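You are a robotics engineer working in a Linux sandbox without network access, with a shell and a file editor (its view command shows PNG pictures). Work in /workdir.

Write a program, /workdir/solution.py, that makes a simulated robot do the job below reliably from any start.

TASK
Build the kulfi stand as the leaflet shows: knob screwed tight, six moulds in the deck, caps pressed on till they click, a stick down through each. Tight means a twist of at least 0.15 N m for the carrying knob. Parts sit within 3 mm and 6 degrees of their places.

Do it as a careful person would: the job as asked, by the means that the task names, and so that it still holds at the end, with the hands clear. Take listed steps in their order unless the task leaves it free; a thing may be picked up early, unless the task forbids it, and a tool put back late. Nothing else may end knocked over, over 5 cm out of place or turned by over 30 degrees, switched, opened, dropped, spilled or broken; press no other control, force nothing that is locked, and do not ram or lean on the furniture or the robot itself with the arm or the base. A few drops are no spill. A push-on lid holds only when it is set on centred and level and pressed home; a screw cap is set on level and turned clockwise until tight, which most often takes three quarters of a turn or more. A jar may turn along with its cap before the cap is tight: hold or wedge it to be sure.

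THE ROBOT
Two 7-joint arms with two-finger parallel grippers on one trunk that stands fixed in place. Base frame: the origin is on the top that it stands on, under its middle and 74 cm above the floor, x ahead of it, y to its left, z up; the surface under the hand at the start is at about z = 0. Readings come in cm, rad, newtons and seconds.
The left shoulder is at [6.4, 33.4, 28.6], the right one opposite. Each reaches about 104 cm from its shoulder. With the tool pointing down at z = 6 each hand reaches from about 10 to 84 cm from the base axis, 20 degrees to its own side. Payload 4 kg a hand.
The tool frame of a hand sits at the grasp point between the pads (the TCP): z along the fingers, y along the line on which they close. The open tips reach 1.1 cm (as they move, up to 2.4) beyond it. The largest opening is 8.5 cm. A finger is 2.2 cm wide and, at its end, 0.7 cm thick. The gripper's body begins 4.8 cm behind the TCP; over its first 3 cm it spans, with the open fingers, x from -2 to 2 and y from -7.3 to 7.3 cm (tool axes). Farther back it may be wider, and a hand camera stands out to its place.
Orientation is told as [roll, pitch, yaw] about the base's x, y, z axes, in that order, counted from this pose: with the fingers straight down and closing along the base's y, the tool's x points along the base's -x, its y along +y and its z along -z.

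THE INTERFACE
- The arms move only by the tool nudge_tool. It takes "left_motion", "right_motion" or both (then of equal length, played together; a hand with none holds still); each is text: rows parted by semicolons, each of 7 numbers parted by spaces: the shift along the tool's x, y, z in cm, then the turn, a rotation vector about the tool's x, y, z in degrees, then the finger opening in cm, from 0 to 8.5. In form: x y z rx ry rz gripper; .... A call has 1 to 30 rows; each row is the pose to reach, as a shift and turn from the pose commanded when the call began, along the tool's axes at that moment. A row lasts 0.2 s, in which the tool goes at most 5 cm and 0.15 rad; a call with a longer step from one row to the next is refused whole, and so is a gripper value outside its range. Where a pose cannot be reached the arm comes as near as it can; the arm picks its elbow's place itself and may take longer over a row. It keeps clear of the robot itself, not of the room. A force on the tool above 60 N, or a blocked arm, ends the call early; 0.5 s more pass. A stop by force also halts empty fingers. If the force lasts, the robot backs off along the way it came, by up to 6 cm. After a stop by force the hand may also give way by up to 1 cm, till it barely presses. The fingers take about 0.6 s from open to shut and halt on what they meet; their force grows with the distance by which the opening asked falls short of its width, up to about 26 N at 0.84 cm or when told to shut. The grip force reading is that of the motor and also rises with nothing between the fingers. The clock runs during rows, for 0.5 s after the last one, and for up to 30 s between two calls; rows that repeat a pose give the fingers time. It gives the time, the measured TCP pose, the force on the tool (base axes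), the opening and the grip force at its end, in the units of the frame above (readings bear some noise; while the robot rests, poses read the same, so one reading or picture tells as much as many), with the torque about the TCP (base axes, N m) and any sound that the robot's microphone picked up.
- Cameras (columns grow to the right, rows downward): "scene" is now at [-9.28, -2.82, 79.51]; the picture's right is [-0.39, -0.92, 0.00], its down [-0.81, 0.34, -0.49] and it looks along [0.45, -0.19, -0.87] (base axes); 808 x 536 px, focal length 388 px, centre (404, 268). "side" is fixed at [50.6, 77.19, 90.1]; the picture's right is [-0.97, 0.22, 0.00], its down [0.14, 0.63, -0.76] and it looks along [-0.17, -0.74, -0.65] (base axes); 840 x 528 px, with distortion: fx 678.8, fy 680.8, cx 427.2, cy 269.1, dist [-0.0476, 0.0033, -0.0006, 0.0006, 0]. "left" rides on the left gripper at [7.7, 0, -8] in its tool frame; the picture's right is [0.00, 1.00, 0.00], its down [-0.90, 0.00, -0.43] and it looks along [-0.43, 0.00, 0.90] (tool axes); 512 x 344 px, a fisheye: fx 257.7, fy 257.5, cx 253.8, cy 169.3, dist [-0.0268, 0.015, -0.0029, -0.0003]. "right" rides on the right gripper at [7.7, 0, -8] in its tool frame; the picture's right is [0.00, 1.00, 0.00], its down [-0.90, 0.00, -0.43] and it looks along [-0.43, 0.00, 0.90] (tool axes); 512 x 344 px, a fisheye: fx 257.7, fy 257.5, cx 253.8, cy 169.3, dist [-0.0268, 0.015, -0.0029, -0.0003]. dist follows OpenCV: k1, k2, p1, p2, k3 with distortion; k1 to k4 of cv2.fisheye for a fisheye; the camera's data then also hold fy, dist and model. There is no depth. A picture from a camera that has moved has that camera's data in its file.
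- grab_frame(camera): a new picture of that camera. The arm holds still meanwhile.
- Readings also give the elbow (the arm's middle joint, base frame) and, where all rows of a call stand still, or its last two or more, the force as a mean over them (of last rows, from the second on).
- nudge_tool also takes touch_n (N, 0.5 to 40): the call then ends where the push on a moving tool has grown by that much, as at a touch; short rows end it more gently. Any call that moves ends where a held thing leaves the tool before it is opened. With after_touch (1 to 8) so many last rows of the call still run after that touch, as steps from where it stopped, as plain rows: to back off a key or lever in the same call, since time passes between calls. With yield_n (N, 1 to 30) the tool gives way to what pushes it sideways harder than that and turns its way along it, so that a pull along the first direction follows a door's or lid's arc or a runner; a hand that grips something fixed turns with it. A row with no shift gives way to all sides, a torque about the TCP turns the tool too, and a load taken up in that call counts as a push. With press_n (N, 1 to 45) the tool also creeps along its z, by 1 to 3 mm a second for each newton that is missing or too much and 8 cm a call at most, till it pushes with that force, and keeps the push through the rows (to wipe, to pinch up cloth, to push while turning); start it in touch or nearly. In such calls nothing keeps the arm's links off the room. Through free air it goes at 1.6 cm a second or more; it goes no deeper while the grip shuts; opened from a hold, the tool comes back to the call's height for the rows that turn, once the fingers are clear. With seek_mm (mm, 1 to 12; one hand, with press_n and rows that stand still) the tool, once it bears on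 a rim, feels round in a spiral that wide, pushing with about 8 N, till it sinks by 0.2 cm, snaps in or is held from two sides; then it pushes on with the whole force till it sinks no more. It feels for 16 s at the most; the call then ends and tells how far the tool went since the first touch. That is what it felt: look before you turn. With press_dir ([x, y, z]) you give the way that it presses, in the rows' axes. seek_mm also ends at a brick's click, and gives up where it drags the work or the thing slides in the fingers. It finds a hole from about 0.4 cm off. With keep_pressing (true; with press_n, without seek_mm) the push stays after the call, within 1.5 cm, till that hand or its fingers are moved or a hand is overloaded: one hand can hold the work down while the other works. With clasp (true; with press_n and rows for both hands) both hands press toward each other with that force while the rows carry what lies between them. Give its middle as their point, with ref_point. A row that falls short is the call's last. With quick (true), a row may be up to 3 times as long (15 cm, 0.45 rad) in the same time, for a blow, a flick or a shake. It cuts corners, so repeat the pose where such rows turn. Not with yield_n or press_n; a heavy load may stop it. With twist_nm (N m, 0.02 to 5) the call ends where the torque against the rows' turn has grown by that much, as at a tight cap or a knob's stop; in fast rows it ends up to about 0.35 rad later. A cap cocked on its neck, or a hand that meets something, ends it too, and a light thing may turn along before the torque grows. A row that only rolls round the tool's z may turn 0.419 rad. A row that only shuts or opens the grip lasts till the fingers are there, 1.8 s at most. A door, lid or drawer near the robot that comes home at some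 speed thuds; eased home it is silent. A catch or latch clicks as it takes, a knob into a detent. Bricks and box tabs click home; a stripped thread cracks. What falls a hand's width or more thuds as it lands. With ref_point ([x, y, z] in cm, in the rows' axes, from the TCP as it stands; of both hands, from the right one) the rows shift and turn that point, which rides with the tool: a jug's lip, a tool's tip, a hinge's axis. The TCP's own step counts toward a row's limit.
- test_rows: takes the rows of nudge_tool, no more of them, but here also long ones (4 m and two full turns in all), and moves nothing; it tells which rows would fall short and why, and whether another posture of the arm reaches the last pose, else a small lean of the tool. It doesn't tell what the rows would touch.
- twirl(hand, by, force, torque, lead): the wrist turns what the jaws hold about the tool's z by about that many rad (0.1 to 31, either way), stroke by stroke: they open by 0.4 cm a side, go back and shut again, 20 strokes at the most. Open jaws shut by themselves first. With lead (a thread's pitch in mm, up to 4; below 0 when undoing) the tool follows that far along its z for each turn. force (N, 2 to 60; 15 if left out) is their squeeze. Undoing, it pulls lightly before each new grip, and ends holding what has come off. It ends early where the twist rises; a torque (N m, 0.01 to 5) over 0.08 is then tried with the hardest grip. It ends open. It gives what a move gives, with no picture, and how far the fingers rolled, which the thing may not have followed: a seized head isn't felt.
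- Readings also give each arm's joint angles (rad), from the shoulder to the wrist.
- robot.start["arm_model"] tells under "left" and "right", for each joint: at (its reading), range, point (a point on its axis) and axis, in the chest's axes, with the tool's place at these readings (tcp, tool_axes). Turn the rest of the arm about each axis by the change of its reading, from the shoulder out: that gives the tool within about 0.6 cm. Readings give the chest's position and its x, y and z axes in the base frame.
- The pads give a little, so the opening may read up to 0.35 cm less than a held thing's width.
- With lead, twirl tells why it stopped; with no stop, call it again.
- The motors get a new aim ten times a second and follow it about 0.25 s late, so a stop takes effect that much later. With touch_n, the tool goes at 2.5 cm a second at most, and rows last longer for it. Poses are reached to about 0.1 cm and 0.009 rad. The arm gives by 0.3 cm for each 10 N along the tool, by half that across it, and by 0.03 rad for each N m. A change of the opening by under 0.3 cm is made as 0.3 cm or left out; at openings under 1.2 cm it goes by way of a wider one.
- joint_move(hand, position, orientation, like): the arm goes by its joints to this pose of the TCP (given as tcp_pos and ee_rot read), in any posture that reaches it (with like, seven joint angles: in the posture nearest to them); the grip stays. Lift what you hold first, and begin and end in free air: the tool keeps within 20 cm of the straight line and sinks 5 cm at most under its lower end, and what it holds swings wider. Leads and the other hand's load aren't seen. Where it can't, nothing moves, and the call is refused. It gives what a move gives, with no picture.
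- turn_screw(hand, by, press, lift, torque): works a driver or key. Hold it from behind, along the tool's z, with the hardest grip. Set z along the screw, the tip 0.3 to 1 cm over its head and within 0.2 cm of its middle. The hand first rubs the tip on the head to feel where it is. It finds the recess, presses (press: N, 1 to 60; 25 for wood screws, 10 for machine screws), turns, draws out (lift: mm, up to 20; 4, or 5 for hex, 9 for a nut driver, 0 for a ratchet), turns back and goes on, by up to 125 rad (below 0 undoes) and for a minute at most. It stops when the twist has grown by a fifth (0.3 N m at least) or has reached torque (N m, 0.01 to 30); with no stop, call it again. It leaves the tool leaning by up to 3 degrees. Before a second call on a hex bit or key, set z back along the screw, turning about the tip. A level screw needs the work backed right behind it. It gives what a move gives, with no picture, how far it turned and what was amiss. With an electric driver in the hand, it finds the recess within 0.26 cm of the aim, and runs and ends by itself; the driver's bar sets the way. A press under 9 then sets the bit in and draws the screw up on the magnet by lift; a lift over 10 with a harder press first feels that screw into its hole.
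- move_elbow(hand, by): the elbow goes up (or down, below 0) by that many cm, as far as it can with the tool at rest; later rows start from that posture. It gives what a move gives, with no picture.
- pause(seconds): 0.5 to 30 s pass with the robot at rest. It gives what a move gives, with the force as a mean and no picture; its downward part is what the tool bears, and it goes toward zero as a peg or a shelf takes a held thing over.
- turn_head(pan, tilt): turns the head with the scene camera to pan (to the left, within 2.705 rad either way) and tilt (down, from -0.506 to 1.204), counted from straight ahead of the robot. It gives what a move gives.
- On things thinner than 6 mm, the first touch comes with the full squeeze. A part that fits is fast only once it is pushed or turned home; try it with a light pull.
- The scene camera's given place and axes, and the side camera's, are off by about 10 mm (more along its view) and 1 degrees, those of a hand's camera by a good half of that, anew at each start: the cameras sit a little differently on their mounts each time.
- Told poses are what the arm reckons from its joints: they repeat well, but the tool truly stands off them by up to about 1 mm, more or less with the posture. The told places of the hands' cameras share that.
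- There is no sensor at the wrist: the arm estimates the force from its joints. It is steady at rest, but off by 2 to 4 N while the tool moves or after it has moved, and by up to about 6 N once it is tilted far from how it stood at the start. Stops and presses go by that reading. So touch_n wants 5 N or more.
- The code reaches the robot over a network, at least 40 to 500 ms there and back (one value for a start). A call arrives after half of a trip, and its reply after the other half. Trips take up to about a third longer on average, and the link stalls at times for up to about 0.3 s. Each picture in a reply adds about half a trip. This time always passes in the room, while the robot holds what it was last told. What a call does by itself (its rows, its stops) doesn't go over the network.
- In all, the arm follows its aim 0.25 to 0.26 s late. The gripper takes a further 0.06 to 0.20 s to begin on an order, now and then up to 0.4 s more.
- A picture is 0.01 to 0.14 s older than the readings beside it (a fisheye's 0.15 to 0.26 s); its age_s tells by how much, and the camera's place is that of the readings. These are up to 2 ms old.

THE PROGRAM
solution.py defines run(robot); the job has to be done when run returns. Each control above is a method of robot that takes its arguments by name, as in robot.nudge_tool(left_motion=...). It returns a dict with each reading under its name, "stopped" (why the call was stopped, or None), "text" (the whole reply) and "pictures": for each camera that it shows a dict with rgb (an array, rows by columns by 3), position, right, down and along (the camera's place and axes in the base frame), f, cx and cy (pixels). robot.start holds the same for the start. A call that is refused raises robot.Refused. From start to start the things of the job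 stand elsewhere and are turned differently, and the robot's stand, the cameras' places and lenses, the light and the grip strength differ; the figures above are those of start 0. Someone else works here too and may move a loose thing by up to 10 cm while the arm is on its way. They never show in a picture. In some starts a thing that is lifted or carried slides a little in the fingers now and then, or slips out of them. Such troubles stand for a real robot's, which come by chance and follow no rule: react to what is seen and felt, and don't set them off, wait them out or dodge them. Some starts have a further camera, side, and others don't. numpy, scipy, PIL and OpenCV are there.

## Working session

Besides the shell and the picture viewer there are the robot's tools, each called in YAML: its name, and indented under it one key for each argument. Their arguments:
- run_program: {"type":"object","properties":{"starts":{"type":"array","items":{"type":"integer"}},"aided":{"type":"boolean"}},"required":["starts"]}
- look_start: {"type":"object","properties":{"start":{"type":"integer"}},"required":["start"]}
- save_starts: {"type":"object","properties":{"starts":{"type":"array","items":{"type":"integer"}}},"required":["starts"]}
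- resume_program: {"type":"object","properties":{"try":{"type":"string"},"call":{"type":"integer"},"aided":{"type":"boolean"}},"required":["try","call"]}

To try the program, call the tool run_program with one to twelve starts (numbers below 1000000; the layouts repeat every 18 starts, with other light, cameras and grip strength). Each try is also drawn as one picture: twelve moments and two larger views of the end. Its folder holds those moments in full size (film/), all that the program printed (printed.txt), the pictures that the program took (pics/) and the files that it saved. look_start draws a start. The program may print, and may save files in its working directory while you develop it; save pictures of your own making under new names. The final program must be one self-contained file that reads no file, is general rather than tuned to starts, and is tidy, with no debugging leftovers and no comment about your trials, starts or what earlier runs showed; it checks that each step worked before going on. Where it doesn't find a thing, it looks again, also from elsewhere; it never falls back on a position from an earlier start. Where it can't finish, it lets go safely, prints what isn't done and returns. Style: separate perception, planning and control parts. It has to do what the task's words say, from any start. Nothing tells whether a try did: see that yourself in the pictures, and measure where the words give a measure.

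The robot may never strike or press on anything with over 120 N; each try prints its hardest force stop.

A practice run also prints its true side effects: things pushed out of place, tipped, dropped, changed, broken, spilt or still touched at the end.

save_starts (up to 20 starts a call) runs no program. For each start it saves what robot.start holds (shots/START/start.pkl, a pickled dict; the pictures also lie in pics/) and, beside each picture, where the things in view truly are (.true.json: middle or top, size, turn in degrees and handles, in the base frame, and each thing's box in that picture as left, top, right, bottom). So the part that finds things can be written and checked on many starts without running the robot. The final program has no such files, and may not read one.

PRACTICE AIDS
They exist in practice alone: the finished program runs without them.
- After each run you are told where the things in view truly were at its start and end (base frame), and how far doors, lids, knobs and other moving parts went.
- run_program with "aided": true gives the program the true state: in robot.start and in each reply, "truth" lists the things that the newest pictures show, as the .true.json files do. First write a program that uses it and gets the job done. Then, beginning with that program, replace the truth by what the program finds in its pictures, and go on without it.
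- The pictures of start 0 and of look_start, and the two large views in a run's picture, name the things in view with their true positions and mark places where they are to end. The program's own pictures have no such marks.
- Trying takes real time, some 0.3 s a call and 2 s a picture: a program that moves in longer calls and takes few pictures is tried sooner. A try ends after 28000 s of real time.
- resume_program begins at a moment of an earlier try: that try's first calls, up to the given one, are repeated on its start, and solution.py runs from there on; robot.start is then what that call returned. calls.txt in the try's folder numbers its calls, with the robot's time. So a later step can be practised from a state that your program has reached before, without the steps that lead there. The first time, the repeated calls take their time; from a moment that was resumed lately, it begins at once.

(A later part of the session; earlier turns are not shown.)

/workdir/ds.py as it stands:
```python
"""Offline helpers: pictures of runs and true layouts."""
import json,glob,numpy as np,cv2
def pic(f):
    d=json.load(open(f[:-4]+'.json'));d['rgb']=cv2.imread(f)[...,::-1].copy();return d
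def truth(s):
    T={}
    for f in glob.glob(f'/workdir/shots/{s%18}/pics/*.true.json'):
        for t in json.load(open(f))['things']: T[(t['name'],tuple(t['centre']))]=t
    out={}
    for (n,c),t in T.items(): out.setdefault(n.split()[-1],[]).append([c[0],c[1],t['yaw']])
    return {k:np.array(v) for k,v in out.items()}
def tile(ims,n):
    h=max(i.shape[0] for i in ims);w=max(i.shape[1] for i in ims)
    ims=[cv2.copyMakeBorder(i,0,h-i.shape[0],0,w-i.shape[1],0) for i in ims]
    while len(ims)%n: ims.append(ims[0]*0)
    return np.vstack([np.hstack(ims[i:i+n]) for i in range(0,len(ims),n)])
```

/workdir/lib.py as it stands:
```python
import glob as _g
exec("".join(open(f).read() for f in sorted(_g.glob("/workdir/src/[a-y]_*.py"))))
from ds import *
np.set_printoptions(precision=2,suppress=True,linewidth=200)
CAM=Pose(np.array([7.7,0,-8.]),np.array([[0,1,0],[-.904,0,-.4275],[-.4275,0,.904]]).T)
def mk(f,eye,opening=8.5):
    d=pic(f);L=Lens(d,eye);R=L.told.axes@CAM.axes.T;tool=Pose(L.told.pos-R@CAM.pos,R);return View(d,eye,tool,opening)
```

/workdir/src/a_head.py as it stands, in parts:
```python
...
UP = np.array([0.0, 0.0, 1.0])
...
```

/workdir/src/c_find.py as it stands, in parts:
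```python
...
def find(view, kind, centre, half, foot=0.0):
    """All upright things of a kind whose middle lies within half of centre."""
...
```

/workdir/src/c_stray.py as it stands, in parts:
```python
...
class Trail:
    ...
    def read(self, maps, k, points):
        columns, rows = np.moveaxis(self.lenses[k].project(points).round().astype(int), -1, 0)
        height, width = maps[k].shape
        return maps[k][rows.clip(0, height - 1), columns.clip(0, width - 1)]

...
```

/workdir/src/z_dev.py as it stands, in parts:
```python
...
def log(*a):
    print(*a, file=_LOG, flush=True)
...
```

```bash
cd /workdir && ls runs | tail -20 && cat lg.sh && cat replay.py t_tr.py t_resc.py && for d in runs/016*; do echo "== $d"; grep -h "GIVE UP\|Stopped" $d/printed.txt; done
```

```text
014_start15
014_start16
014_start17
015_start13
015_start14
015_start15
015_start16
015_start17
016_start18
016_start19
016_start20
016_start21
016_start22
016_start23
016_start24
016_start25
016_start26
016_start27
016_start28
016_start29
#!/bin/bash
# lg.sh dir from to [width]
awk -v a=$2 -v b=$3 '/^[0-9]+ /{n=$1} n>=a && n<=b' runs/$1/log.txt | sed 's/stopped in row \([0-9]*\) ([a-z]* hand): the force on the tool changed by as much as was asked; the commanded/touch r\1/; s/>travel>follow//; s/fit_//; s/\.0,/,/g; s/\.0\]/]/g; s/, /,/g; s/seen_in //; s/{.touch_n.: /{t/; s/work>//; s/_work2>//; s/_pick2>//; s/>_play2//g; s/ Mz -*0.0[0-9]//; s/ q3 -*0\.[01]//; s/fetch>//; s/ e[0-9][0-9] / /' | grep -v "PIC\|every row" | { if [ -z "$ALL" ]; then sed 's/ ALL .*//'; else cat; fi; } | uniq | cut -c1-${4:-200}
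"""Rebuilds the scene at each seek tour / survey of a logged run; cached in v/rp_RUN.pk (file names + plain data)."""
from lib import *
from picof import picof
import re,pickle,os
K={k.name:k for k in (*Scene.SOUGHT,STICK)}
def build(run):
    P={p['call']:p for p in picof(run)};L=open(f'runs/{run}/log.txt').read().split('\n')
    eyes={h:Eye() for h in HANDS};hand=lambda p:'right' if 'right' in p['f'] else 'left'
    first=[p for p in P.values() if 'begin' in p['where']];V=[mk(p['f'],eyes[hand(p)]) for p in first]
    sc=Scene();sc.chart(V);T0=[(t.kind.name,t.xy,t.yaw,t.foot,False) for t in sc.things];out=[];tour=[];truth={};kind=None;mounts={h:eyes[h].mount for h in HANDS};lasthand='right'
    for l in L:
        w=l.split()
        if l.startswith('   # DROP'): kind=w[2];truth={}
        if l.startswith('   # calibrate'):
            m=[np.array(eval(x)) for x in re.findall(r'\[.*?\]',l)]
            for hh,x in zip(('left','right') if len(m)==2 else (lasthand,),m): mounts[hh]=np.r_[x[:3],np.radians(x[3:])]
        if l.startswith('   # recognise') or l.startswith('   # chart'):
            if kind and tour: out.append(dict(kind=kind,call=tour[0]['call'],survey='chart' in l,pics=[(p['f'],hand(p),p['w']) for p in tour],things=[(t.kind.name,t.xy,t.yaw,t.foot,t.built) for t in sc.things],truth=list(truth.values()),mounts=dict(mounts)))
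            tour=[]
        if not w or not w[0].isdigit(): continue
        if 'PIC' in w:
            lasthand=w[-1]
            if ('seek>look' in w[1] or 'survey' in w[1]) and 'take_over' not in w[1]: tour.append(P[int(w[0])])
            continue
        m=re.search(r' [lr] (\[.*?\]) F .* w ([-\d.]+)',l)
        if not m: continue
        pos=np.array(eval(m[1]));k=re.search(r'fit_(\w+)',w[2]);k=k and K[k[1]]
        if ' ALL ' in l:
            for n,xy,z,y,t in re.findall(r'(\w+) (\[.*?\]) z(\[.*?\]) y([-\d.]+) t(\d+)',l.split(' ALL ')[1]): truth[n,round(eval(xy)[0]/3),round(eval(xy)[1]/3)]=(n,[*eval(xy),round(np.mean(eval(z)),1)],float(y),int(t))
        if 'pick>seize' in w[2] and float(m[2])>.3:
            c=[t for t in sc.loose(k) if distance(t.xy,pos)<3]
            if c: sc.remove(min(c,key=lambda t:distance(t.xy,pos)))
        if 'let_go>release' in w[2]:
            xy=min(sc.built(CAP),key=lambda t:distance(t.xy,pos)).xy if k is STICK else pos[:2]
            sc.add(Thing(k,xy,0.,HOME[k],built=True))
            if k is DECK: sc.loose(BASE)[0].built=True
        if 'set_down>release' in w[2] and k in (MOULD,CAP) and False: sc.add(Thing(k,pos[:2]))
    return dict(tours=out,ground=sc.ground.__dict__,colours={h:eyes[h].table_colours for h in HANDS},first=[(p['f'],hand(p),8.5) for p in first],things0=T0)
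def tours(run):
    f=f'v/rp_{run}.pk'
    if not os.path.exists(f): pickle.dump(build(run),open(f,'wb'))
    D=pickle.load(open(f,'rb'))
    for t in D['tours']:
        def load(t=t,pics=None,things=None):
            eyes={h:Eye() for h in HANDS}
            for h in HANDS: eyes[h].mount=t['mounts'][h];eyes[h].table_colours=list(D['colours'][h])
            sc=Scene();sc.ground.__dict__.update(D['ground']);sc.things=[Thing(K[n],xy,yaw,foot,built) for n,xy,yaw,foot,built in things or t['things']]
            return sc,[mk(f,eyes[h],w) for f,h,w in pics or t['pics']]
        t['load']=load;t['first']=lambda load=load:load(pics=D['first'],things=D['things0']);yield t
if __name__=='__main__':
    import sys
    for r in sys.argv[1:]: print(r,[(t['call'],t['kind'][0]+'S'*t['survey']) for t in tours(r)][:60])
from replay import *
import sys,time,lib
want=sys.argv[1].split(',');show=len(sys.argv)>3 and sys.argv[2]=='-v'
_f=Trail.follow;last=[]
def fol(s,*a):
    r=_f(s,*a);last.append(r);return r
Trail.follow=fol
for a in sys.argv[2+show:]:
    s,*calls=a.split(':');run=f'016_start{s}'
    for t in tours(run):
        if t['kind'] not in want or calls and str(t['call']) not in calls: continue
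        sc,V=t['load']();k=K[t['kind']];t0=time.time()
        if hasattr(sc,'at_first'): f,FV=t['first']();sc.at_first=(FV,f.things)
        c=np.mean([v.tool.pos[:2] for v in V],axis=0);del last[:]
        th=sc.track(k,V) if t['survey'] else sc.track(k,V,c,28.)
        tr=[x for x in t['truth'] if x[0]==k.name[-5:]]
        r=last[0] if last else None
        near=min(tr,key=lambda x:distance(x[1],r[1])) if tr and r else None
        print(s,t['call'],'S'*t['survey'],'OK ' if th else 'no ',r and '%.2f %s %s'%(r[0],r[1].round(1),r[2].round(2)),near and 'err %.1f %s'%(np.linalg.norm(near[1]-r[1]),near[1:] if np.linalg.norm(near[1]-r[1])>.6 or k is KNOB else ''),flush=True)
        if show:
            T=Trail(k,V,sc.things,sc.ground);ims=[np.vstack([(v.image[...,::-1]*110).clip(0,255),np.dstack([(m+1)*127]*3)]).astype(np.uint8) for v,m in zip(V,T.colour)]
            cv2.imwrite('v/a.png',cv2.resize(tile(ims,5),None,fx=.6,fy=.6,interpolation=cv2.INTER_AREA))
from t_plan import *
import collections
N=int(sys.argv[2]);kind={k.name:k for k in (MOULD,CAP,STICK)}[sys.argv[1]];res=collections.Counter();T0=time.time();tm=[]
for s in map(int,sys.argv[3:]):
  rng=np.random.default_rng(s)
  for n in range(N):
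    sc=scene(s);P=Planner(sc);R=Rescuer(P);base=sc.loose(BASE)[0]
    for k in (DECK,KNOB,MOULD,CAP,STICK):
        for i in range(k.count if k is not kind else rng.integers(6)):
            t=sc.loose(k)[rng.integers(len(sc.loose(k)))];sc.remove(t);build(sc,t,base.xy+(hole_offsets(0)[i] if k.count>1 else 0))
        if k is kind: break
    site=base.xy+hole_offsets(0)[len(sc.built(kind))]
    t=sc.loose(kind)[rng.integers(len(sc.loose(kind)))];sc.remove(t)
    while 1:
        xy=t.xy+(base.xy-t.xy)*rng.uniform(0,.7)+rng.normal(size=2)*5;d=unit(rng.uniform(0,6.28))
        th=stray(kind,at_height(xy,1.5 if kind is CAP else 0.3),normed(at_height(d*1e-3,-1) if kind is CAP else at_height(d,0)))
        h=th.hull()[:,:2]
        if sc.ground.room_at(h).min()>0.5 and min(o.gap_to(h).min() for o in sc.things)>0 and np.linalg.norm(h[:,None]-TRUNK[:,:2],axis=2).min()>5: break
    sc.add(th);t0=time.time();p=R.plan(th,site);tm.append(time.time()-t0)
    if p is None: res['none']+=1;print(s,'NONE',xy.round(),d.round(1),len(R.grasps(th)),'grasps base',base.xy.round());continue
    g=p.grasp
    direct=p.stopover is None or g.grip.part(p.stopover.pose).tilt<1.1
    res[('direct' if direct else 'lay',g.hand[0],round(g.pose.lean,2))]+=1
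    if not P.route(g.hand,station(g.hand,*PARK[g.hand]),g.pose.raised(6),hand_balls(g.grip.opening)): print(s,'NOWAY',xy.round())
print(kind.name,sorted(res.items(),key=str),'time mean %.1f max %.1f'%(np.mean(tm),max(tm)))
== runs/016_start18
GIVE UP mould a mould can't be found
GIVE UP stick the same step fails again and again
GIVE UP stick the same step fails again and again
GIVE UP stick the same step fails again and again
GIVE UP stick the same step fails again and again
GIVE UP stick the same step fails again and again
GIVE UP stick the same step fails again and again
Stopped: the same step fails again and again. Not fitted: 6 x stick.
== runs/016_start19
GIVE UP mould no hand can get at a mould
== runs/016_start20
GIVE UP mould the same step fails again and again
== runs/016_start21
GIVE UP stick a stick can't be found
GIVE UP stick the same step fails again and again
== runs/016_start22
GIVE UP knob no hand can get at a knob
Stopped: no hand can get at a knob. Not fitted: 1 x knob, 6 x mould, 6 x cap, 6 x stick.
== runs/016_start23
GIVE UP knob the same step fails again and again
Stopped: the same step fails again and again. Not fitted: 1 x knob, 6 x mould, 6 x cap, 6 x stick.
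== runs/016_start24
GIVE UP stick no hand can get at a stick
== runs/016_start25
GIVE UP cap the same step fails again and again
GIVE UP stick no hand can get at a stick
GIVE UP stick no hand can get at a stick
== runs/016_start26
GIVE UP stick a stick can't be found
GIVE UP stick no hand can get at a stick
== runs/016_start27
GIVE UP knob the same step fails again and again
Stopped: the same step fails again and again. Not fitted: 1 x knob, 6 x mould, 6 x cap, 6 x stick.
== runs/016_start28
GIVE UP stick a stick can't be found
GIVE UP stick no hand can get at a stick
== runs/016_start29
GIVE UP knob the same step fails again and again
Stopped: the same step fails again and again. Not fitted: 1 x knob, 6 x mould, 6 x cap, 6 x stick.
```

```bash
cd /workdir && cat t_mock.py mock.sh ed.py t_pics.py
```

```text
"""Offline kinematic mock with stubbed perception: exercises the job / control / planning paths."""
import lib
from t_plan import *
import traceback, copy
G=vars(lib)
class Refused(Exception): pass
class World:
    Refused=Refused
    def __init__(s,layout,seed,slip,move):
        s.sc=scene(layout);s.rng=np.random.default_rng(seed);s.slip,s.move=slip,move
        s.T=s.sc.things;s.n=0;s.warn=[];s.log=[]
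        s.pose={'right':Pose.pointing([39,-48,31],np.pi),'left':Pose.pointing([45,-7,37],np.pi)}
        s.w={h:8.5 for h in HANDS};s.held={h:None for h in HANDS};s.turns=0;s.doom=None
        s.start=s.reply()
    def reply(s,stopped=None,text=''):
        o=dict(stopped=stopped,text=text,time=s.n)
        for h in HANDS:
            p=s.pose[h];q=joint_angles(h,p)
            o.update({h+'_tcp_pos':p.pos.tolist(),h+'_ee_rot':Rotation.from_matrix(p.axes@POINTING_DOWN).as_euler('xyz'),h+'_width':s.w[h],h+'_force':[0,0,0],
                      h+'_joint angles':q,h+'_elbow':[0,0,SHOULDERS[h][2]+UPPER_ARM*np.cos(q[1])]})
        return o
    def test_rows(s,**k): return s.reply(text='ok')
    def move_elbow(s,**k): return s.reply()
    def joint_move(s,hand,position,orientation,like):
        s.pose[hand]=Pose(np.array(position),Rotation.from_euler('xyz',orientation).as_matrix()@POINTING_DOWN);return s.reply()
    def grab_frame(s,camera): return dict(pictures={camera:dict(hand=camera)})
    def floor(s,t):
        """lowest foot height for an upright part"""
        base=[u for u in s.T if u.kind is BASE][0];k=t.kind
        if t.tilt>0.15 or distance(t.xy,base.xy)>9.2: return None
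        if k in(DECK,KNOB): return (HOME[DECK] if k is DECK else 8.4-0.8*min(s.turns,39)/39) if distance(t.xy,base.xy)<0.2 else 8.8
        deck=[u for u in s.T if u.kind is DECK][0];d=np.linalg.norm(deck.holes()-t.xy,axis=1).min()
        return (HOME[k]+0.25*(k is CAP) if d<{MOULD:.6,CAP:.2,STICK:.35}[k] else ENTRY[k])
    def drop(s,h,t,g):
        s.held[h]=None;k=t.kind;r=s.rng
        for i in range(999):
            xy=t.xy+r.normal(size=2)*(1+i*.05)*(1 if k in(DECK,KNOB) else 3);d=unit(r.uniform(0,6.28))
            if k in (DECK,KNOB) or r.random()<{MOULD:.2,CAP:.7,STICK:0}[k]: th=Thing(k,xy,t.yaw)
            else: th=stray(k,at_height(xy,1.5 if k is CAP else .3),normed(at_height(d*1e-3,-1) if k is CAP else at_height(d,0)))
            hl=th.hull()[:,:2]
            if s.sc.ground.room_at(hl).min()>0.5 and min(o.gap_to(hl).min() for o in s.T)>0 and np.linalg.norm(hl[:,None]-TRUNK[:,:2],axis=2).min()>5: break
        if k is STICK and r.random()<.3:
            b=[u for u in s.T if u.kind is BLOCK][0];xy=min(b.holes(),key=lambda x:distance(x,t.xy))
            if distance(xy,t.xy)<.5: th=Thing(k,xy,foot=STICK_FOOT)
        s.T.append(th);s.log.append('drop %s %s tilt %.1f'%(k.name,th.middle.round(1),th.tilt))
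    def nudge_tool(s,touch_n=None,press_n=None,twist_nm=None,**k):
        s.n+=1;(name,text),=k.items();h=name.split('_')[0];rows=np.array([r.split() for r in text.split(';')],float);p0=s.pose[h]
        assert 1<=len(rows)<=30 and np.isfinite(rows).all()
        for i,r in enumerate(rows):
            p=Pose(p0.place(r[:3]),p0.axes@Rotation.from_rotvec(np.radians(r[3:6])).as_matrix());q=s.pose[h];turn=q.turn_to(p)
            if np.linalg.norm(p.pos-q.pos)>5 or np.linalg.norm(turn)>(.419 if np.linalg.norm(turn[:2])<1e-3 else .15) or not 0<=r[6]<=8.5: raise AssertionError(('step',i,p.pos-q.pos,turn))
            if s.held[h]:
                g=s.held[h];t=g.part(p)
                if t.kind is STICK and t.axis[2]<-.5: g=s.held[h]=replace(g,foot=g.foot+13.5*g.axis,axis=-g.axis);t=g.part(p)
                if r[6]>g.width:
                    s.held[h]=None;t=g.part(q);f=s.floor(t)
                    if f is not None and t.foot<f+.4: t.foot=min(f,t.foot);t.built=True
                    elif t.tilt<(1.1 if t.kind is CAP else .15): t=Thing(t.kind,t.middle[:2],t.yaw)
                    else: t=stray(t.kind,at_height(t.middle[:2],1.5 if t.kind is CAP else .3),normed(at_height(t.axis[:2]*1e-3,-1) if t.kind is CAP else at_height(t.axis[:2],0)));s.log.append('laid %s'%t.kind.name)
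                    s.T.append(t)
                else:
                    if twist_nm:
                        s.turns+=turn[2]
                        if s.turns>39: s.turns=39;return s.reply('twist')
                    f=s.floor(t);under=(f-t.foot) if f is not None else -t.hull()[:,2].min()
                    if press_n:
                        s.pose[h]=p.raised(HOME[CAP]-t.foot);return s.reply(text='heard a snap')
                    if under>0 and touch_n: s.pose[h]=p.raised(under);return s.reply('touch')
                    if s.doom is not None and p.pos[2]>q.pos[2]-.01 and not twist_nm:
                        s.doom-=1
                        if s.doom<0: s.doom=None;s.drop(h,t,g);s.w[h]=0;s.pose[h]=p;return s.reply('left the tool')
            if not s.held[h]:
                if r[6]==0 and s.w[h]>0:
                    s.w[h]=0
                    for t in s.T:
                        hs=np.linspace(0,t.kind.height,60);L=p.local(t.point(hs));tip=tip_reach(t.kind.width)
                        R=np.array([t.kind.radius_at(z) if z<=t.kind.length else t.kind.tiers[-1][0] for z in hs])
                        ok=(abs(L[:,0])<1.1)&(abs(L[:,1])<1.0)&(L[:,2]<tip+(R*abs(t.axis[2]-1)>.1)*R*.5)&(L[:,2]>tip-2.2)
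                        if t.kind.grip and ok.any() and not(t.built and t.kind not in(KNOB,)):
                            w=2*R[ok].max() if t.astray else t.kind.width
                            s.held[h]=Grip.on(t,p,w).shut();s.w[h]=w;s.T.remove(t)
                            for u in s.T:
                                if t in u.riders:u.riders.remove(t)
                            if not t.built and s.rng.random()<s.slip: s.doom=int(s.rng.integers(12))
                            else: s.doom=None
                            break
                elif r[6]>0: s.w[h]=r[6]
                if touch_n:
                    under=-(p.place(hand_balls(round(s.w[h],1))[:,:3])[:,2]).min()
                    if under>0: s.pose[h]=p.raised(under);return s.reply('touch')
            s.pose[h]=p
            if not touch_n and not twist_nm and i%2==0:
                ob=Obstacles(s.sc,[u for u in s.T if distance(u.xy,p.pos)<4 or distance(u.middle,p.pos)<4 or u.kind is BLOCK and u.gap_to(p.pos[:2])<0 or u.kind in(BASE,DECK) and distance(u.xy,p.pos)<9])
                gp=ob.gaps(p,s.held[h].balls() if s.held[h] else hand_balls(round(s.w[h],1)))
                if min(gp[0]+.1,gp[1]+(9 if p.pos[2]>25 else 1.5),*gp[2:])<-.1 and len(s.warn)<4: s.warn.append('HIT%d %s %.1f %s %s'%(gp.argmin(),p.pos.round(),gp.min(),s.held[h] and s.held[h].kind.name,'>'.join(f.name for f in traceback.extract_stack()[4:-3])))
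        if s.rng.random()<s.move:
            t=s.rng.choice([t for t in s.T if t.kind in(MOULD,CAP,KNOB,DECK,BLOCK) and not t.built and not t.astray and (t.kind is not BLOCK or 1)])
            xy=t.xy+unit(s.rng.uniform(0,7))*s.rng.uniform(3,10);R=t.kind.radius
            if s.sc.ground.room_at(xy[None])[0]>R and all(u.gap_to(xy)>R+1 for u in s.T if u is not t and u.kind is not STICK) and distance(xy,p.pos)>20 and distance(t.xy,p.pos)>20 and np.linalg.norm(xy-TRUNK[:,:2],axis=1).min()>R+8:
                t.move(xy);s.log.append('moved '+t.kind.name)
        return s.reply()
W=None
class FLens:
    def __init__(s,eye,tool): s.eye=eye;s.pose=s.told=Pose(tool.place(CAM.pos),tool.axes@CAM.axes)
class FView:
    def __init__(s,pic,eye,tool,opening): s.lens=FLens(eye,tool);s.tool=tool;s.T=[copy.copy(t) for t in W.T]+[g.part(W.pose[h]) for h,g in W.held.items() if g]
    def hide(s,p): pass
    def covers(s,p): e=s.lens.pose.pos;return distance(e,p)<1.3*(e[2]-p[2])
    middle=View.middle
@dataclass
class FS:
    kind:Kind;xy:np.ndarray;yaw:float;good=True;support=.9;seen=1.;error=.05;growth=0
def f_fit(view,kind,xy,foot=0.,yaw=0.,slack=.5):
    for t in view.T:
        if t.kind is kind and t.tilt<.2 and distance(t.xy,xy)<1.5*slack and abs(t.foot-foot)<1: return FS(kind,t.xy.copy(),t.yaw)
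    f=FS(kind,np.array(xy),yaw);f.good=False;return f
def f_find(view,kind,centre,half,foot=0.):
    return [FS(kind,t.xy.copy(),t.yaw) for t in view.T if t.kind is kind and t.tilt<.2 and abs(t.xy-centre).max()<half and abs(t.foot-foot)<.3 and view.covers(t.top)]
class FTrail:
    LOOKALIKES=Trail.LOOKALIKES
    def __init__(s,kind,views,known,ground): s.kind,s.views,s.known=kind,views,known
    def follow(s,spots):
        for t in s.views[0].T if s.views and len(spots) else []:
            if t.kind is s.kind and np.linalg.norm(spots-t.middle[:2],axis=1).min()<1 and sum(v.covers(t.middle) for v in s.views)>1 and not any(k.kind is t.kind and distance(k.middle,t.middle)<1 for k in s.known):
                return .9,t.middle+W.rng.normal(size=3)*.05,normed(t.axis+W.rng.normal(size=3)*.01)
    def stick_stands(s,hole): return any(t.kind is STICK and t.tilt<.1 and distance(t.xy,hole)<.6 for v in s.views for t in v.T)
G.update(View=FView,fit_outline=f_fit,find=f_find,Trail=FTrail)
Thing.gone_from=lambda s,view: not any(distance(t.xy,s.xy)<.7*s.kind.radius for t in view.T)
Ground.add=lambda s,v,t: s.__dict__.update(W.sc.ground.__dict__)
Scene.calibrate=lambda *a:None
_route=Planner.way
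def route2(s,hand,a,b,balls,ig=()):
    r=_route(s,hand,a,b,balls)
    if r is None and not ig and len(W.warn)<3:
        W.warn.append('\n NOWAY %s %s %s %s q %s q %s'%('>'.join(f.name for f in traceback.extract_stack()[4:-1]),hand,to_polar(hand,a).round(2),to_polar(hand,b).round(2),joint_angles(hand,a).round(1),joint_angles(hand,b).round(1)))
    return r
Planner.way=route2
import warnings;warnings.simplefilter('ignore')
if __name__=='__main__':
    slip,move,seed=float(sys.argv[1]),float(sys.argv[2]),int(sys.argv[3])
    for L in map(int,sys.argv[4:]):
        W=World(L,seed*100+L,slip,move);t0=time.time();G['print']=lambda *a:W.log.append(' '.join(a).replace('Setback: the ','!').replace(' has slipped out of the fingers',' slip'))
        try: Job(W).run()
        except Exception: W.log.append('CRASH '+'>'.join(f.name+':%d'%f.lineno for f in traceback.extract_tb(sys.exc_info()[2])[3:])+repr(sys.exc_info()[1]))
        print(L,'built',sum(t.built for t in W.T),'calls',W.n,'%.0fs'%(time.time()-t0),'|'.join(W.log),*W.warn,flush=True)
#!/bin/bash
(timeout 570 python t_mock.py $1 $2 $3 0 1 2 3 4 5 12 13 14 > v/o1 & timeout 570 python t_mock.py $1 $2 $3 6 7 8 9 10 11 15 16 17 > v/o2; wait)
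cat v/o1 v/o2 | grep -c "built 20.*is built"
cat v/o1 v/o2 | grep -v "built 20.*is built.$" | sed 's/|![a-z]* slip\.//g; s/drop //g; s/  */ /g; s/tilt /t/g; s/|Setback: there is no free way for the [a-z]* hand./|NW/g; s/moved [a-z]*|//g' | cut -c1-${4:-400}
def sub(f, a, b, n=1):
    f='/workdir/src/'+f;s=open(f).read()
    assert s.count(a)>=1, (f,a)
    open(f,'w').write(s.replace(a,b,n))
def between(f,a,b,new):
    f='/workdir/src/'+f;s=open(f).read()
    i=s.index(a);j=s.index(b,i) if b else len(s)
    open(f,'w').write(s[:i]+new+s[j:])
"""t_pics.py out size  run:call:x,y,z ...  -> crops round a point in the 5 seek pictures after a call"""
import sys
from lib import *
from picof import *
rows=[];R=int(sys.argv[2])
for a in sys.argv[3:]:
    run,call,p=a.split(':');p=np.array(eval(p),float);ims=[]
    for q in [q for q in picof(run) if q['call']>int(call)][:5]:
        d=pic(q['f']);L=Lens(d,Eye());u,v=L.project(p).astype(int);im=cv2.copyMakeBorder(d['rgb'][...,::-1],300,300,300,300,0)
        u,v=np.clip(u,-100,600)+300,np.clip(v,-100,440)+300
        ims.append(cv2.resize(im[v-R:v+R,u-R:u+R],(220,220),interpolation=cv2.INTER_CUBIC))
    rows.append(np.hstack(ims))
cv2.imwrite(sys.argv[1],np.vstack(rows))
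```

```bash
cd /workdir && cat lib.py picof.py && for s in 22 23 27 29 20 25; do echo == $s; grep -n "DROP knob" -A14 runs/016_start$s/log.txt | grep -v PIC | grep -o "DROP.*\|^[0-9]*-[0-9]* [0-9]*s [a-z_>0-9]*\|ALL.*" | head -8 | cut -c1-160; done; grep -l "DROP knob" runs/016*/log.txt
```

```text
import glob as _g
exec("".join(open(f).read() for f in sorted(_g.glob("/workdir/src/[a-y]_*.py"))))
from ds import *
np.set_printoptions(precision=2,suppress=True,linewidth=200)
CAM=Pose(np.array([7.7,0,-8.]),np.array([[0,1,0],[-.904,0,-.4275],[-.4275,0,.904]]).T)
def mk(f,eye,opening=8.5):
    d=pic(f);L=Lens(d,eye);R=L.told.axes@CAM.axes.T;tool=Pose(L.told.pos-R@CAM.pos,R);return View(d,eye,tool,opening)
"""picof(run) -> list of (call, where, file, following '#' lines)"""
import glob,re
def picof(run):
    L=open(f'/workdir/runs/{run}/log.txt').read().split('\n')
    fs=[f for f in sorted(glob.glob(f'/workdir/runs/{run}/pics/*t.png'),key=lambda f:int(f.split('/')[-1].split('_')[0])) if not f.split('/')[-1].startswith('000')]
    out=[];last=''
    for i,l in enumerate(L):
        if ' PIC ' in l:
            notes=[]
            for m in L[i+1:]:
                if not m.startswith('   #'): break
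                notes.append(m[5:])
            w=float(re.search(r' w ([-\d.]+)',last).group(1))
            out.append(dict(call=int(l.split()[0]),where=l.split()[1],f=fs[len(out)],notes=notes,w=w,last=last))
        elif ' w ' in l and l[:1].isdigit(): last=l
    assert len(out)==len(fs),(len(out),len(fs))
    return out
def views(run,test=lambda p:True):
    import lib,numpy as np
    P=picof(run);eyes={h:lib.Eye() for h in lib.HANDS}
    for p in P:
        h='right' if 'right' in p['f'] else 'left';e=eyes[h]
        if len(e.table_colours)<9 or test(p): v=lib.mk(p['f'],e,p['w'])
        if test(p): p['hand']=h;yield p,v
        for n in p['notes']:
            if n.startswith('calibrate'):
                m=[np.array(eval(x)) for x in re.findall(r'\[.*?\]',n)]
                for hh,x in zip(('left','right') if len(m)==2 else (h,),m): eyes[hh].mount=np.r_[x[:3],np.radians(x[3:])]
== 22
DROP knob mid [25.95, -32.7, 4.37] axis [0.01, 0.0, 1.0]
DROP.
128-98 185s _work2>work>back_off>rise>_play2>order
129-99 188s _work2>work>search>seek>look_from>travel>follow>_play2>order
ALL  knob [23.4, -31.9] z[-0.4, 3.5] y71.0 t90
131-101 192s _work2>work>search>seek>look_from>travel>follow>_play2>order
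ALL  knob [23.4, -31.9] z[-0.4, 3.5] y71.0 t90
133-103 196s _work2>work>search>seek>look_from>travel>follow>_play2>order
== 23
DROP knob mid [50.75, -68.19, 17.93] axis [-0.0, 0.0, 1.0]
DROP.
95-75 127s _work2>work>back_off>rise>_play2>order
96-76 132s _work2>work>search>seek>look_from>travel>follow>_play2>order
ALL  knob [50.5, -59.3] z[-0.5, 3.8] y47.0 t98
97-77 137s _work2>work>search>seek>look_from>travel>follow>_play2>order
ALL  knob [50.5, -59.3] z[-0.5, 3.8] y47.0 t98
99-79 140s _work2>work>search>seek>look_from>travel>follow>_play2>order
== 27
DROP knob mid [46.61, -24.64, 7.3] axis [0.0, 0.0, 1.0]
DROP.
128-100 216s _work2>work>back_off>rise>_play2>order
129-101 222s _work2>work>search>seek>look_from>travel>follow>_play2>order
ALL  knob [50.5, -23.1] z[-0.5, 3.5] y-106.0 t90
130-102 226s _work2>work>search>seek>look_from>travel>follow>_play2>order
ALL  knob [50.5, -23.1] z[-0.5, 3.5] y-106.0 t90
132-104 230s _work2>work>search>seek>look_from>travel>follow>_play2>order
== 29
DROP knob mid [14.99, -1.07, 8.17] axis [-0.0, -0.0, 1.0]
DROP.
112-89 162s _work2>work>back_off>rise>_play2>order
113-90 166s _work2>work>search>seek>look_from>travel>follow>_play2>order
ALL  knob [8.0, 1.8] z[0.0, 2.8] y154.0 t180
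114-91 169s _work2>work>search>seek>look_from>travel>follow>_play2>order
ALL  knob [8.0, 1.8] z[0.0, 2.8] y154.0 t180
116-93 173s _work2>work>search>seek>look_from>travel>follow>_play2>order
== 20
== 25
runs/016_start19/log.txt
runs/016_start22/log.txt
runs/016_start23/log.txt
runs/016_start26/log.txt
runs/016_start27/log.txt
runs/016_start29/log.txt
```

```bash
cd /workdir && grep -n "DROP knob" -A14 runs/016_start19/log.txt runs/016_start26/log.txt | grep -o "start..\/log.txt:.*DROP.*\|ALL.*\|recognise.*" | uniq | head; python t_pics.py v/a.png 30 016_start22:98:23.4,-31.9,1.5 016_start23:75:50.5,-59.3,1.5 016_start27:100:50.5,-23.1,1.5 016_start29:89:8,1.8,1.5
```

```text
start19/log.txt:113:   # DROP knob mid [30.09, -51.91, 18.01] axis [-0.0, -0.0, 1.0]
ALL 
recognise knob mid [30.13, -51.71, 1.4] axis [0.0, 0.0, 1.0]
start26/log.txt:96:   # DROP knob mid [55.74, -59.21, 8.14] axis [0.0, 0.0, 1.0]
ALL 
recognise knob mid [55.7, -59.11, 1.4] axis [0.0, 0.0, 1.0]grep: warning: stray \ before /
```

View /workdir/v/a.png

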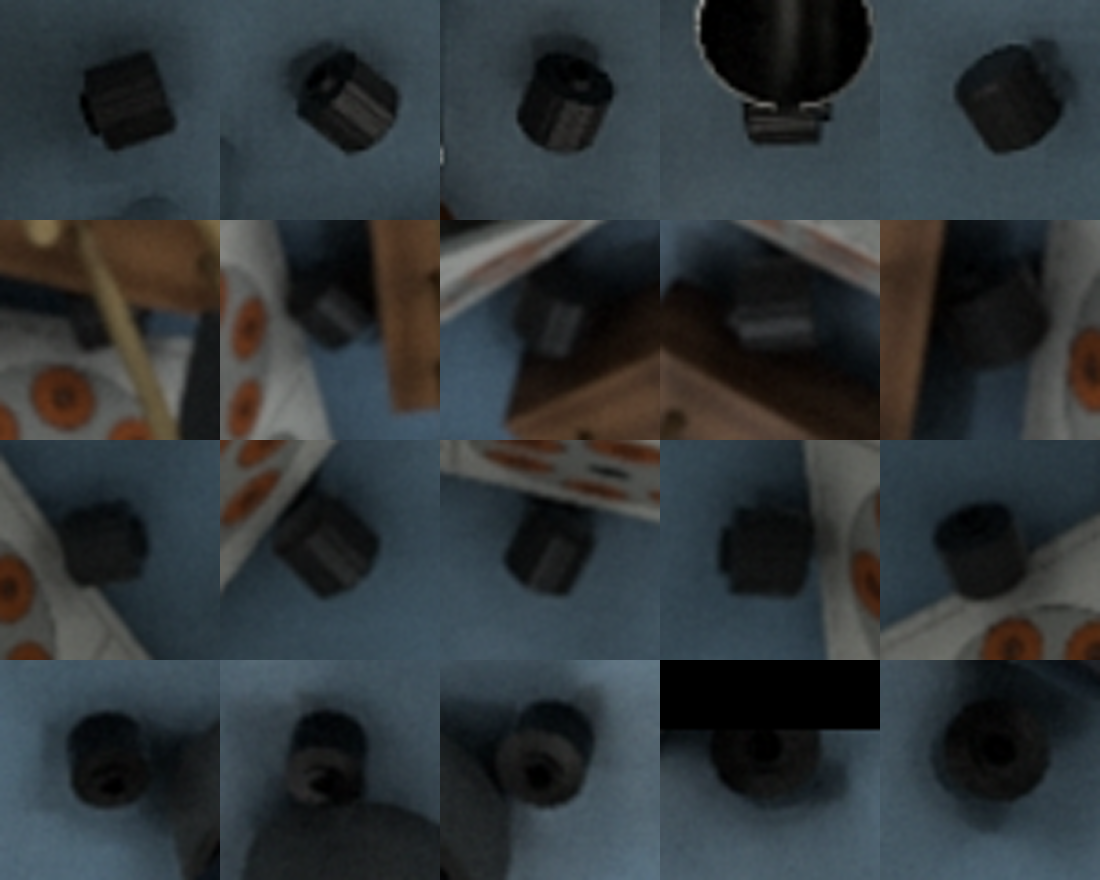

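```bash
cd /workdir && grep -n "DROP\|GIVE UP" runs/016_start18/log.txt | head -20 | cut -c1-150; ls runs/016_start18 | head; python - <<'E'
import re
L=open('/workdir/runs/016_start18/log.txt').read().split('\n')
i=[k for k,l in enumerate(L) if 'GIVE UP mould' in l][0]
j=max(k for k in range(i) if 'DROP mould' in L[k])
for l in L[j-3:j+14]: print(l[:60],'...',l[l.find(' T '):][:200] if ' T ' in l else '')
E
```

```text
193:   # DROP mould mid [40.41, -15.82, 15.47] axis [0.01, 0.0, 1.0]
194:!! Setback: the mould DROP.
286:!! GIVE UP mould a mould can't be found
351:   # DROP mould mid [9.4, -11.64, 7.24] axis [0.0, 0.0, 1.0]
352:!! Setback: the mould DROP.
496:   # DROP cap mid [35.31, -48.5, 6.53] axis [-0.0, 0.0, 1.0]
497:!! Setback: the cap DROP.
557:   # DROP cap mid [26.66, -50.07, 3.51] axis [-0.0, 0.0, 1.0]
558:!! Setback: the cap DROP.
618:   # DROP cap mid [30.61, -43.88, 6.45] axis [0.0, 0.01, 1.0]
619:!! Setback: the cap DROP.
717:   # DROP stick mid [42.78, -27.43, 18.34] axis [-0.0, 0.0, 1.0]
718:!! Setback: the stick DROP.
926:!! GIVE UP stick the same step fails again and again
1195:!! GIVE UP stick the same step fails again and again
1218:   # DROP stick mid [49.23, -39.14, 16.28] axis [0.0, 0.0, 1.0]
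1219:!! Setback: the stick DROP.
1441:!! GIVE UP stick the same step fails again and again
1713:!! GIVE UP stick the same step fails again and again
1737:   # DROP stick mid [50.88, -50.97, 14.95] axis [-0.0, 0.0, 1.0]
calls.txt
film
film.png
log.txt
pics
printed.txt
solution.py
158 361s _work2>work>fit_mould>insert>sight>look_from>travel ...  T mould [40.4, -15.8] z11.2 y-167.0 t1
159 362s _work2>work>fit_mould>insert>sight>look_from>travel ... 
160 364s _work2>work>fit_mould>insert>sight>look_from>travel ... 
   # DROP mould mid [40.41, -15.82, 15.47] axis [0.01, 0.0,  ... 
!! Setback: the mould DROP. ... 
161 366s _work2>work>back_off>rise>_play2>order r [40.24, -1 ... 
162 371s _work2>work>search>seek>look_from>travel>follow>_pl ...  T  base [37.8, -23.0] z0.0 y-90.0 t0;  deck [37.9, -23.0] z5.4 y-118.0 t0;  knob [37.8, -23.0] z7.6 y66.0 t0 ALL 
163 375s _work2>work>search>seek>look_from>travel>follow>_pl ...  T  base [37.8, -23.0] z0.0 y-90.0 t0;  deck [37.9, -23.0] z5.4 y-118.0 t0;  knob [37.8, -23.0] z7.6 y66.0 t0 ALL 
164 _work2>work>search>seek>look_from>look>order PIC right ... 
165 379s _work2>work>search>seek>look_from>travel>follow>_pl ... 
166 _work2>work>search>seek>look_from>look>order PIC right ... 
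167 383s _work2>work>search>seek>look_from>travel>follow>_pl ... 
168 _work2>work>search>seek>look_from>look>order PIC right ... 
169 387s _work2>work>search>seek>look_from>travel>follow>_pl ... 
170 _work2>work>search>seek>look_from>look>order PIC right ... 
171 391s _work2>work>search>seek>look_from>travel>follow>_pl ... 
172 _work2>work>search>seek>look_from>look>order PIC right ... 
```

```bash
cd /workdir && python t_pics.py v/a.png 100 016_start18:160:39,-19,6 && sed -n 195,286p runs/016_start18/log.txt | grep "#" | cut -c1-220
```

```text
   # recognise None
   # follow score 0.30 [58.34, -4.98, 6.19] [0.65, 0.75, -0.05]
   # track None
   # calibrate [0.31, -0.17, -0.5, -0.05, -0.81, -0.17] [0.04, -0.49, 0.05, 0.16, -0.29, -0.13]
   # calibrate [0.33, -0.17, -0.51, -0.06, -0.84, -0.19] [0.02, -0.5, 0.04, 0.15, -0.27, -0.13]
   # chart base [37.9, -23.0] 0.82; deck [37.9, -23.0] 0.00; knob [37.9, -23.0] 0.00; mould [43.3, -19.5] 0.00; block [48.9, -53.4] 0.00; mould [32.0, 1.2] 0.88; mould [25.9, -3.1] 0.77; mould [7.6, -13.6] 0.75; mould [9
   # calibrate [0.31, -0.13, -0.51, 0.02, -0.8, -0.14] [0.04, -0.49, 0.06, 0.16, -0.29, -0.12]
   # calibrate [0.35, -0.13, -0.52, 0.02, -0.86, -0.17] [0.03, -0.5, 0.06, 0.15, -0.29, -0.12]
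   # chart base [37.9, -23.0] 0.82; deck [37.9, -23.0] 0.00; knob [37.9, -23.0] 0.00; mould [43.3, -19.5] 0.00; block [48.9, -53.4] 0.00; mould [32.0, 1.2] 0.92; mould [25.9, -3.1] 0.87; mould [7.6, -13.6] 0.79; mould [9
   # follow score 0.21 [60.86, -2.6, 2.63] [0.99, -0.12, 0.04]
   # track None
   # recognise None
   # follow score 0.42 [57.05, -5.83, 4.87] [-0.34, -0.93, 0.14]
   # track None
```

View /workdir/v/a.png

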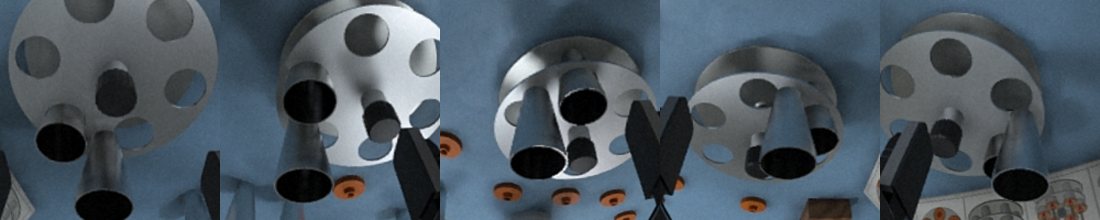

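```bash
cd /workdir && grep -H "# find_again" runs/01[0-6]*/log.txt | sed 's/runs\///; s/\/log.txt:   # find_again//' | awk '{print $1,$2,$3}' | uniq -c | awk '{printf "%s %s %s x%s; ", $2,$3,$4,$1}'; echo; for d in runs/01[0-5]*; do echo -n "$(basename $d): "; grep -h "Setback\|Stopped" $d/printed.txt | sed 's/Setback: //' | uniq -c | tr -s ' ' | tr '\n' ' ' | cut -c1-150; echo; done | grep -v ": $"
```

```text
012_start1 knob False x1; 012_start1 deck True x1; 012_start2 deck False x1; 012_start2 deck True x2; 012_start8 knob False x3; 012_start8 mould False x1; 012_start8 mould True x1; 013_start10 deck True x2; 013_start11 knob False x10; 013_start12 mould False x2; 013_start12 mould True x1; 013_start12 block True x1; 013_start2 cap True x1; 013_start4 mould True x1; 013_start4 block False x3; 013_start4 block True x1; 013_start6 cap False x1; 013_start6 cap True x1; 015_start15 cap True x3; 015_start15 cap False x2; 015_start15 cap True x1; 015_start15 cap False x3; 015_start15 cap True x1; 015_start15 cap False x2; 016_start18 mould False x2; 016_start18 mould True x1; 016_start18 cap False x231; 016_start19 mould False x20; 016_start22 knob False x16; 016_start22 knob True x1; 016_start23 knob False x3; 016_start23 knob True x2; 016_start23 knob False x2; 016_start23 knob True x3; 016_start23 knob False x3; 016_start24 block True x1; 016_start26 mould False x2; 016_start26 mould True x1; 016_start27 deck True x1; 016_start27 knob False x1; 
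012_start2:  1 Stopped: the mould has slipped out of the fingers. Not done: mould 3, mould 4, mould 5, mould 6, cap 1, cap 2, cap 3, cap 4, cap 5, cap 6, stick 1,

012_start8:  1 Stopped: it failed again and again. Not done: mould 2, mould 3, mould 4, mould 5, mould 6, cap 1, cap 2, cap 3, cap 4, cap 5, cap 6, stick 1, stick

013_start10:  3 the cap has slid in the fingers. 

013_start11:  9 the knob wasn't where it had been.  1 Stopped: the same step fails again and again. Not done: knob, mould, cap, stick. 

013_start2:  1 the cap has slid in the fingers.  1 the stick has slipped out of the fingers. 

013_start3:  1 the deck has slid in the fingers.  7 the knob has slid in the fingers. 

013_start6:  7 the knob has slid in the fingers.  1 the right hand didn't get where it was sent.  1 the cap has slid in the fingers. 

013_start7:  1 the mould has slipped out of the fingers. 
```

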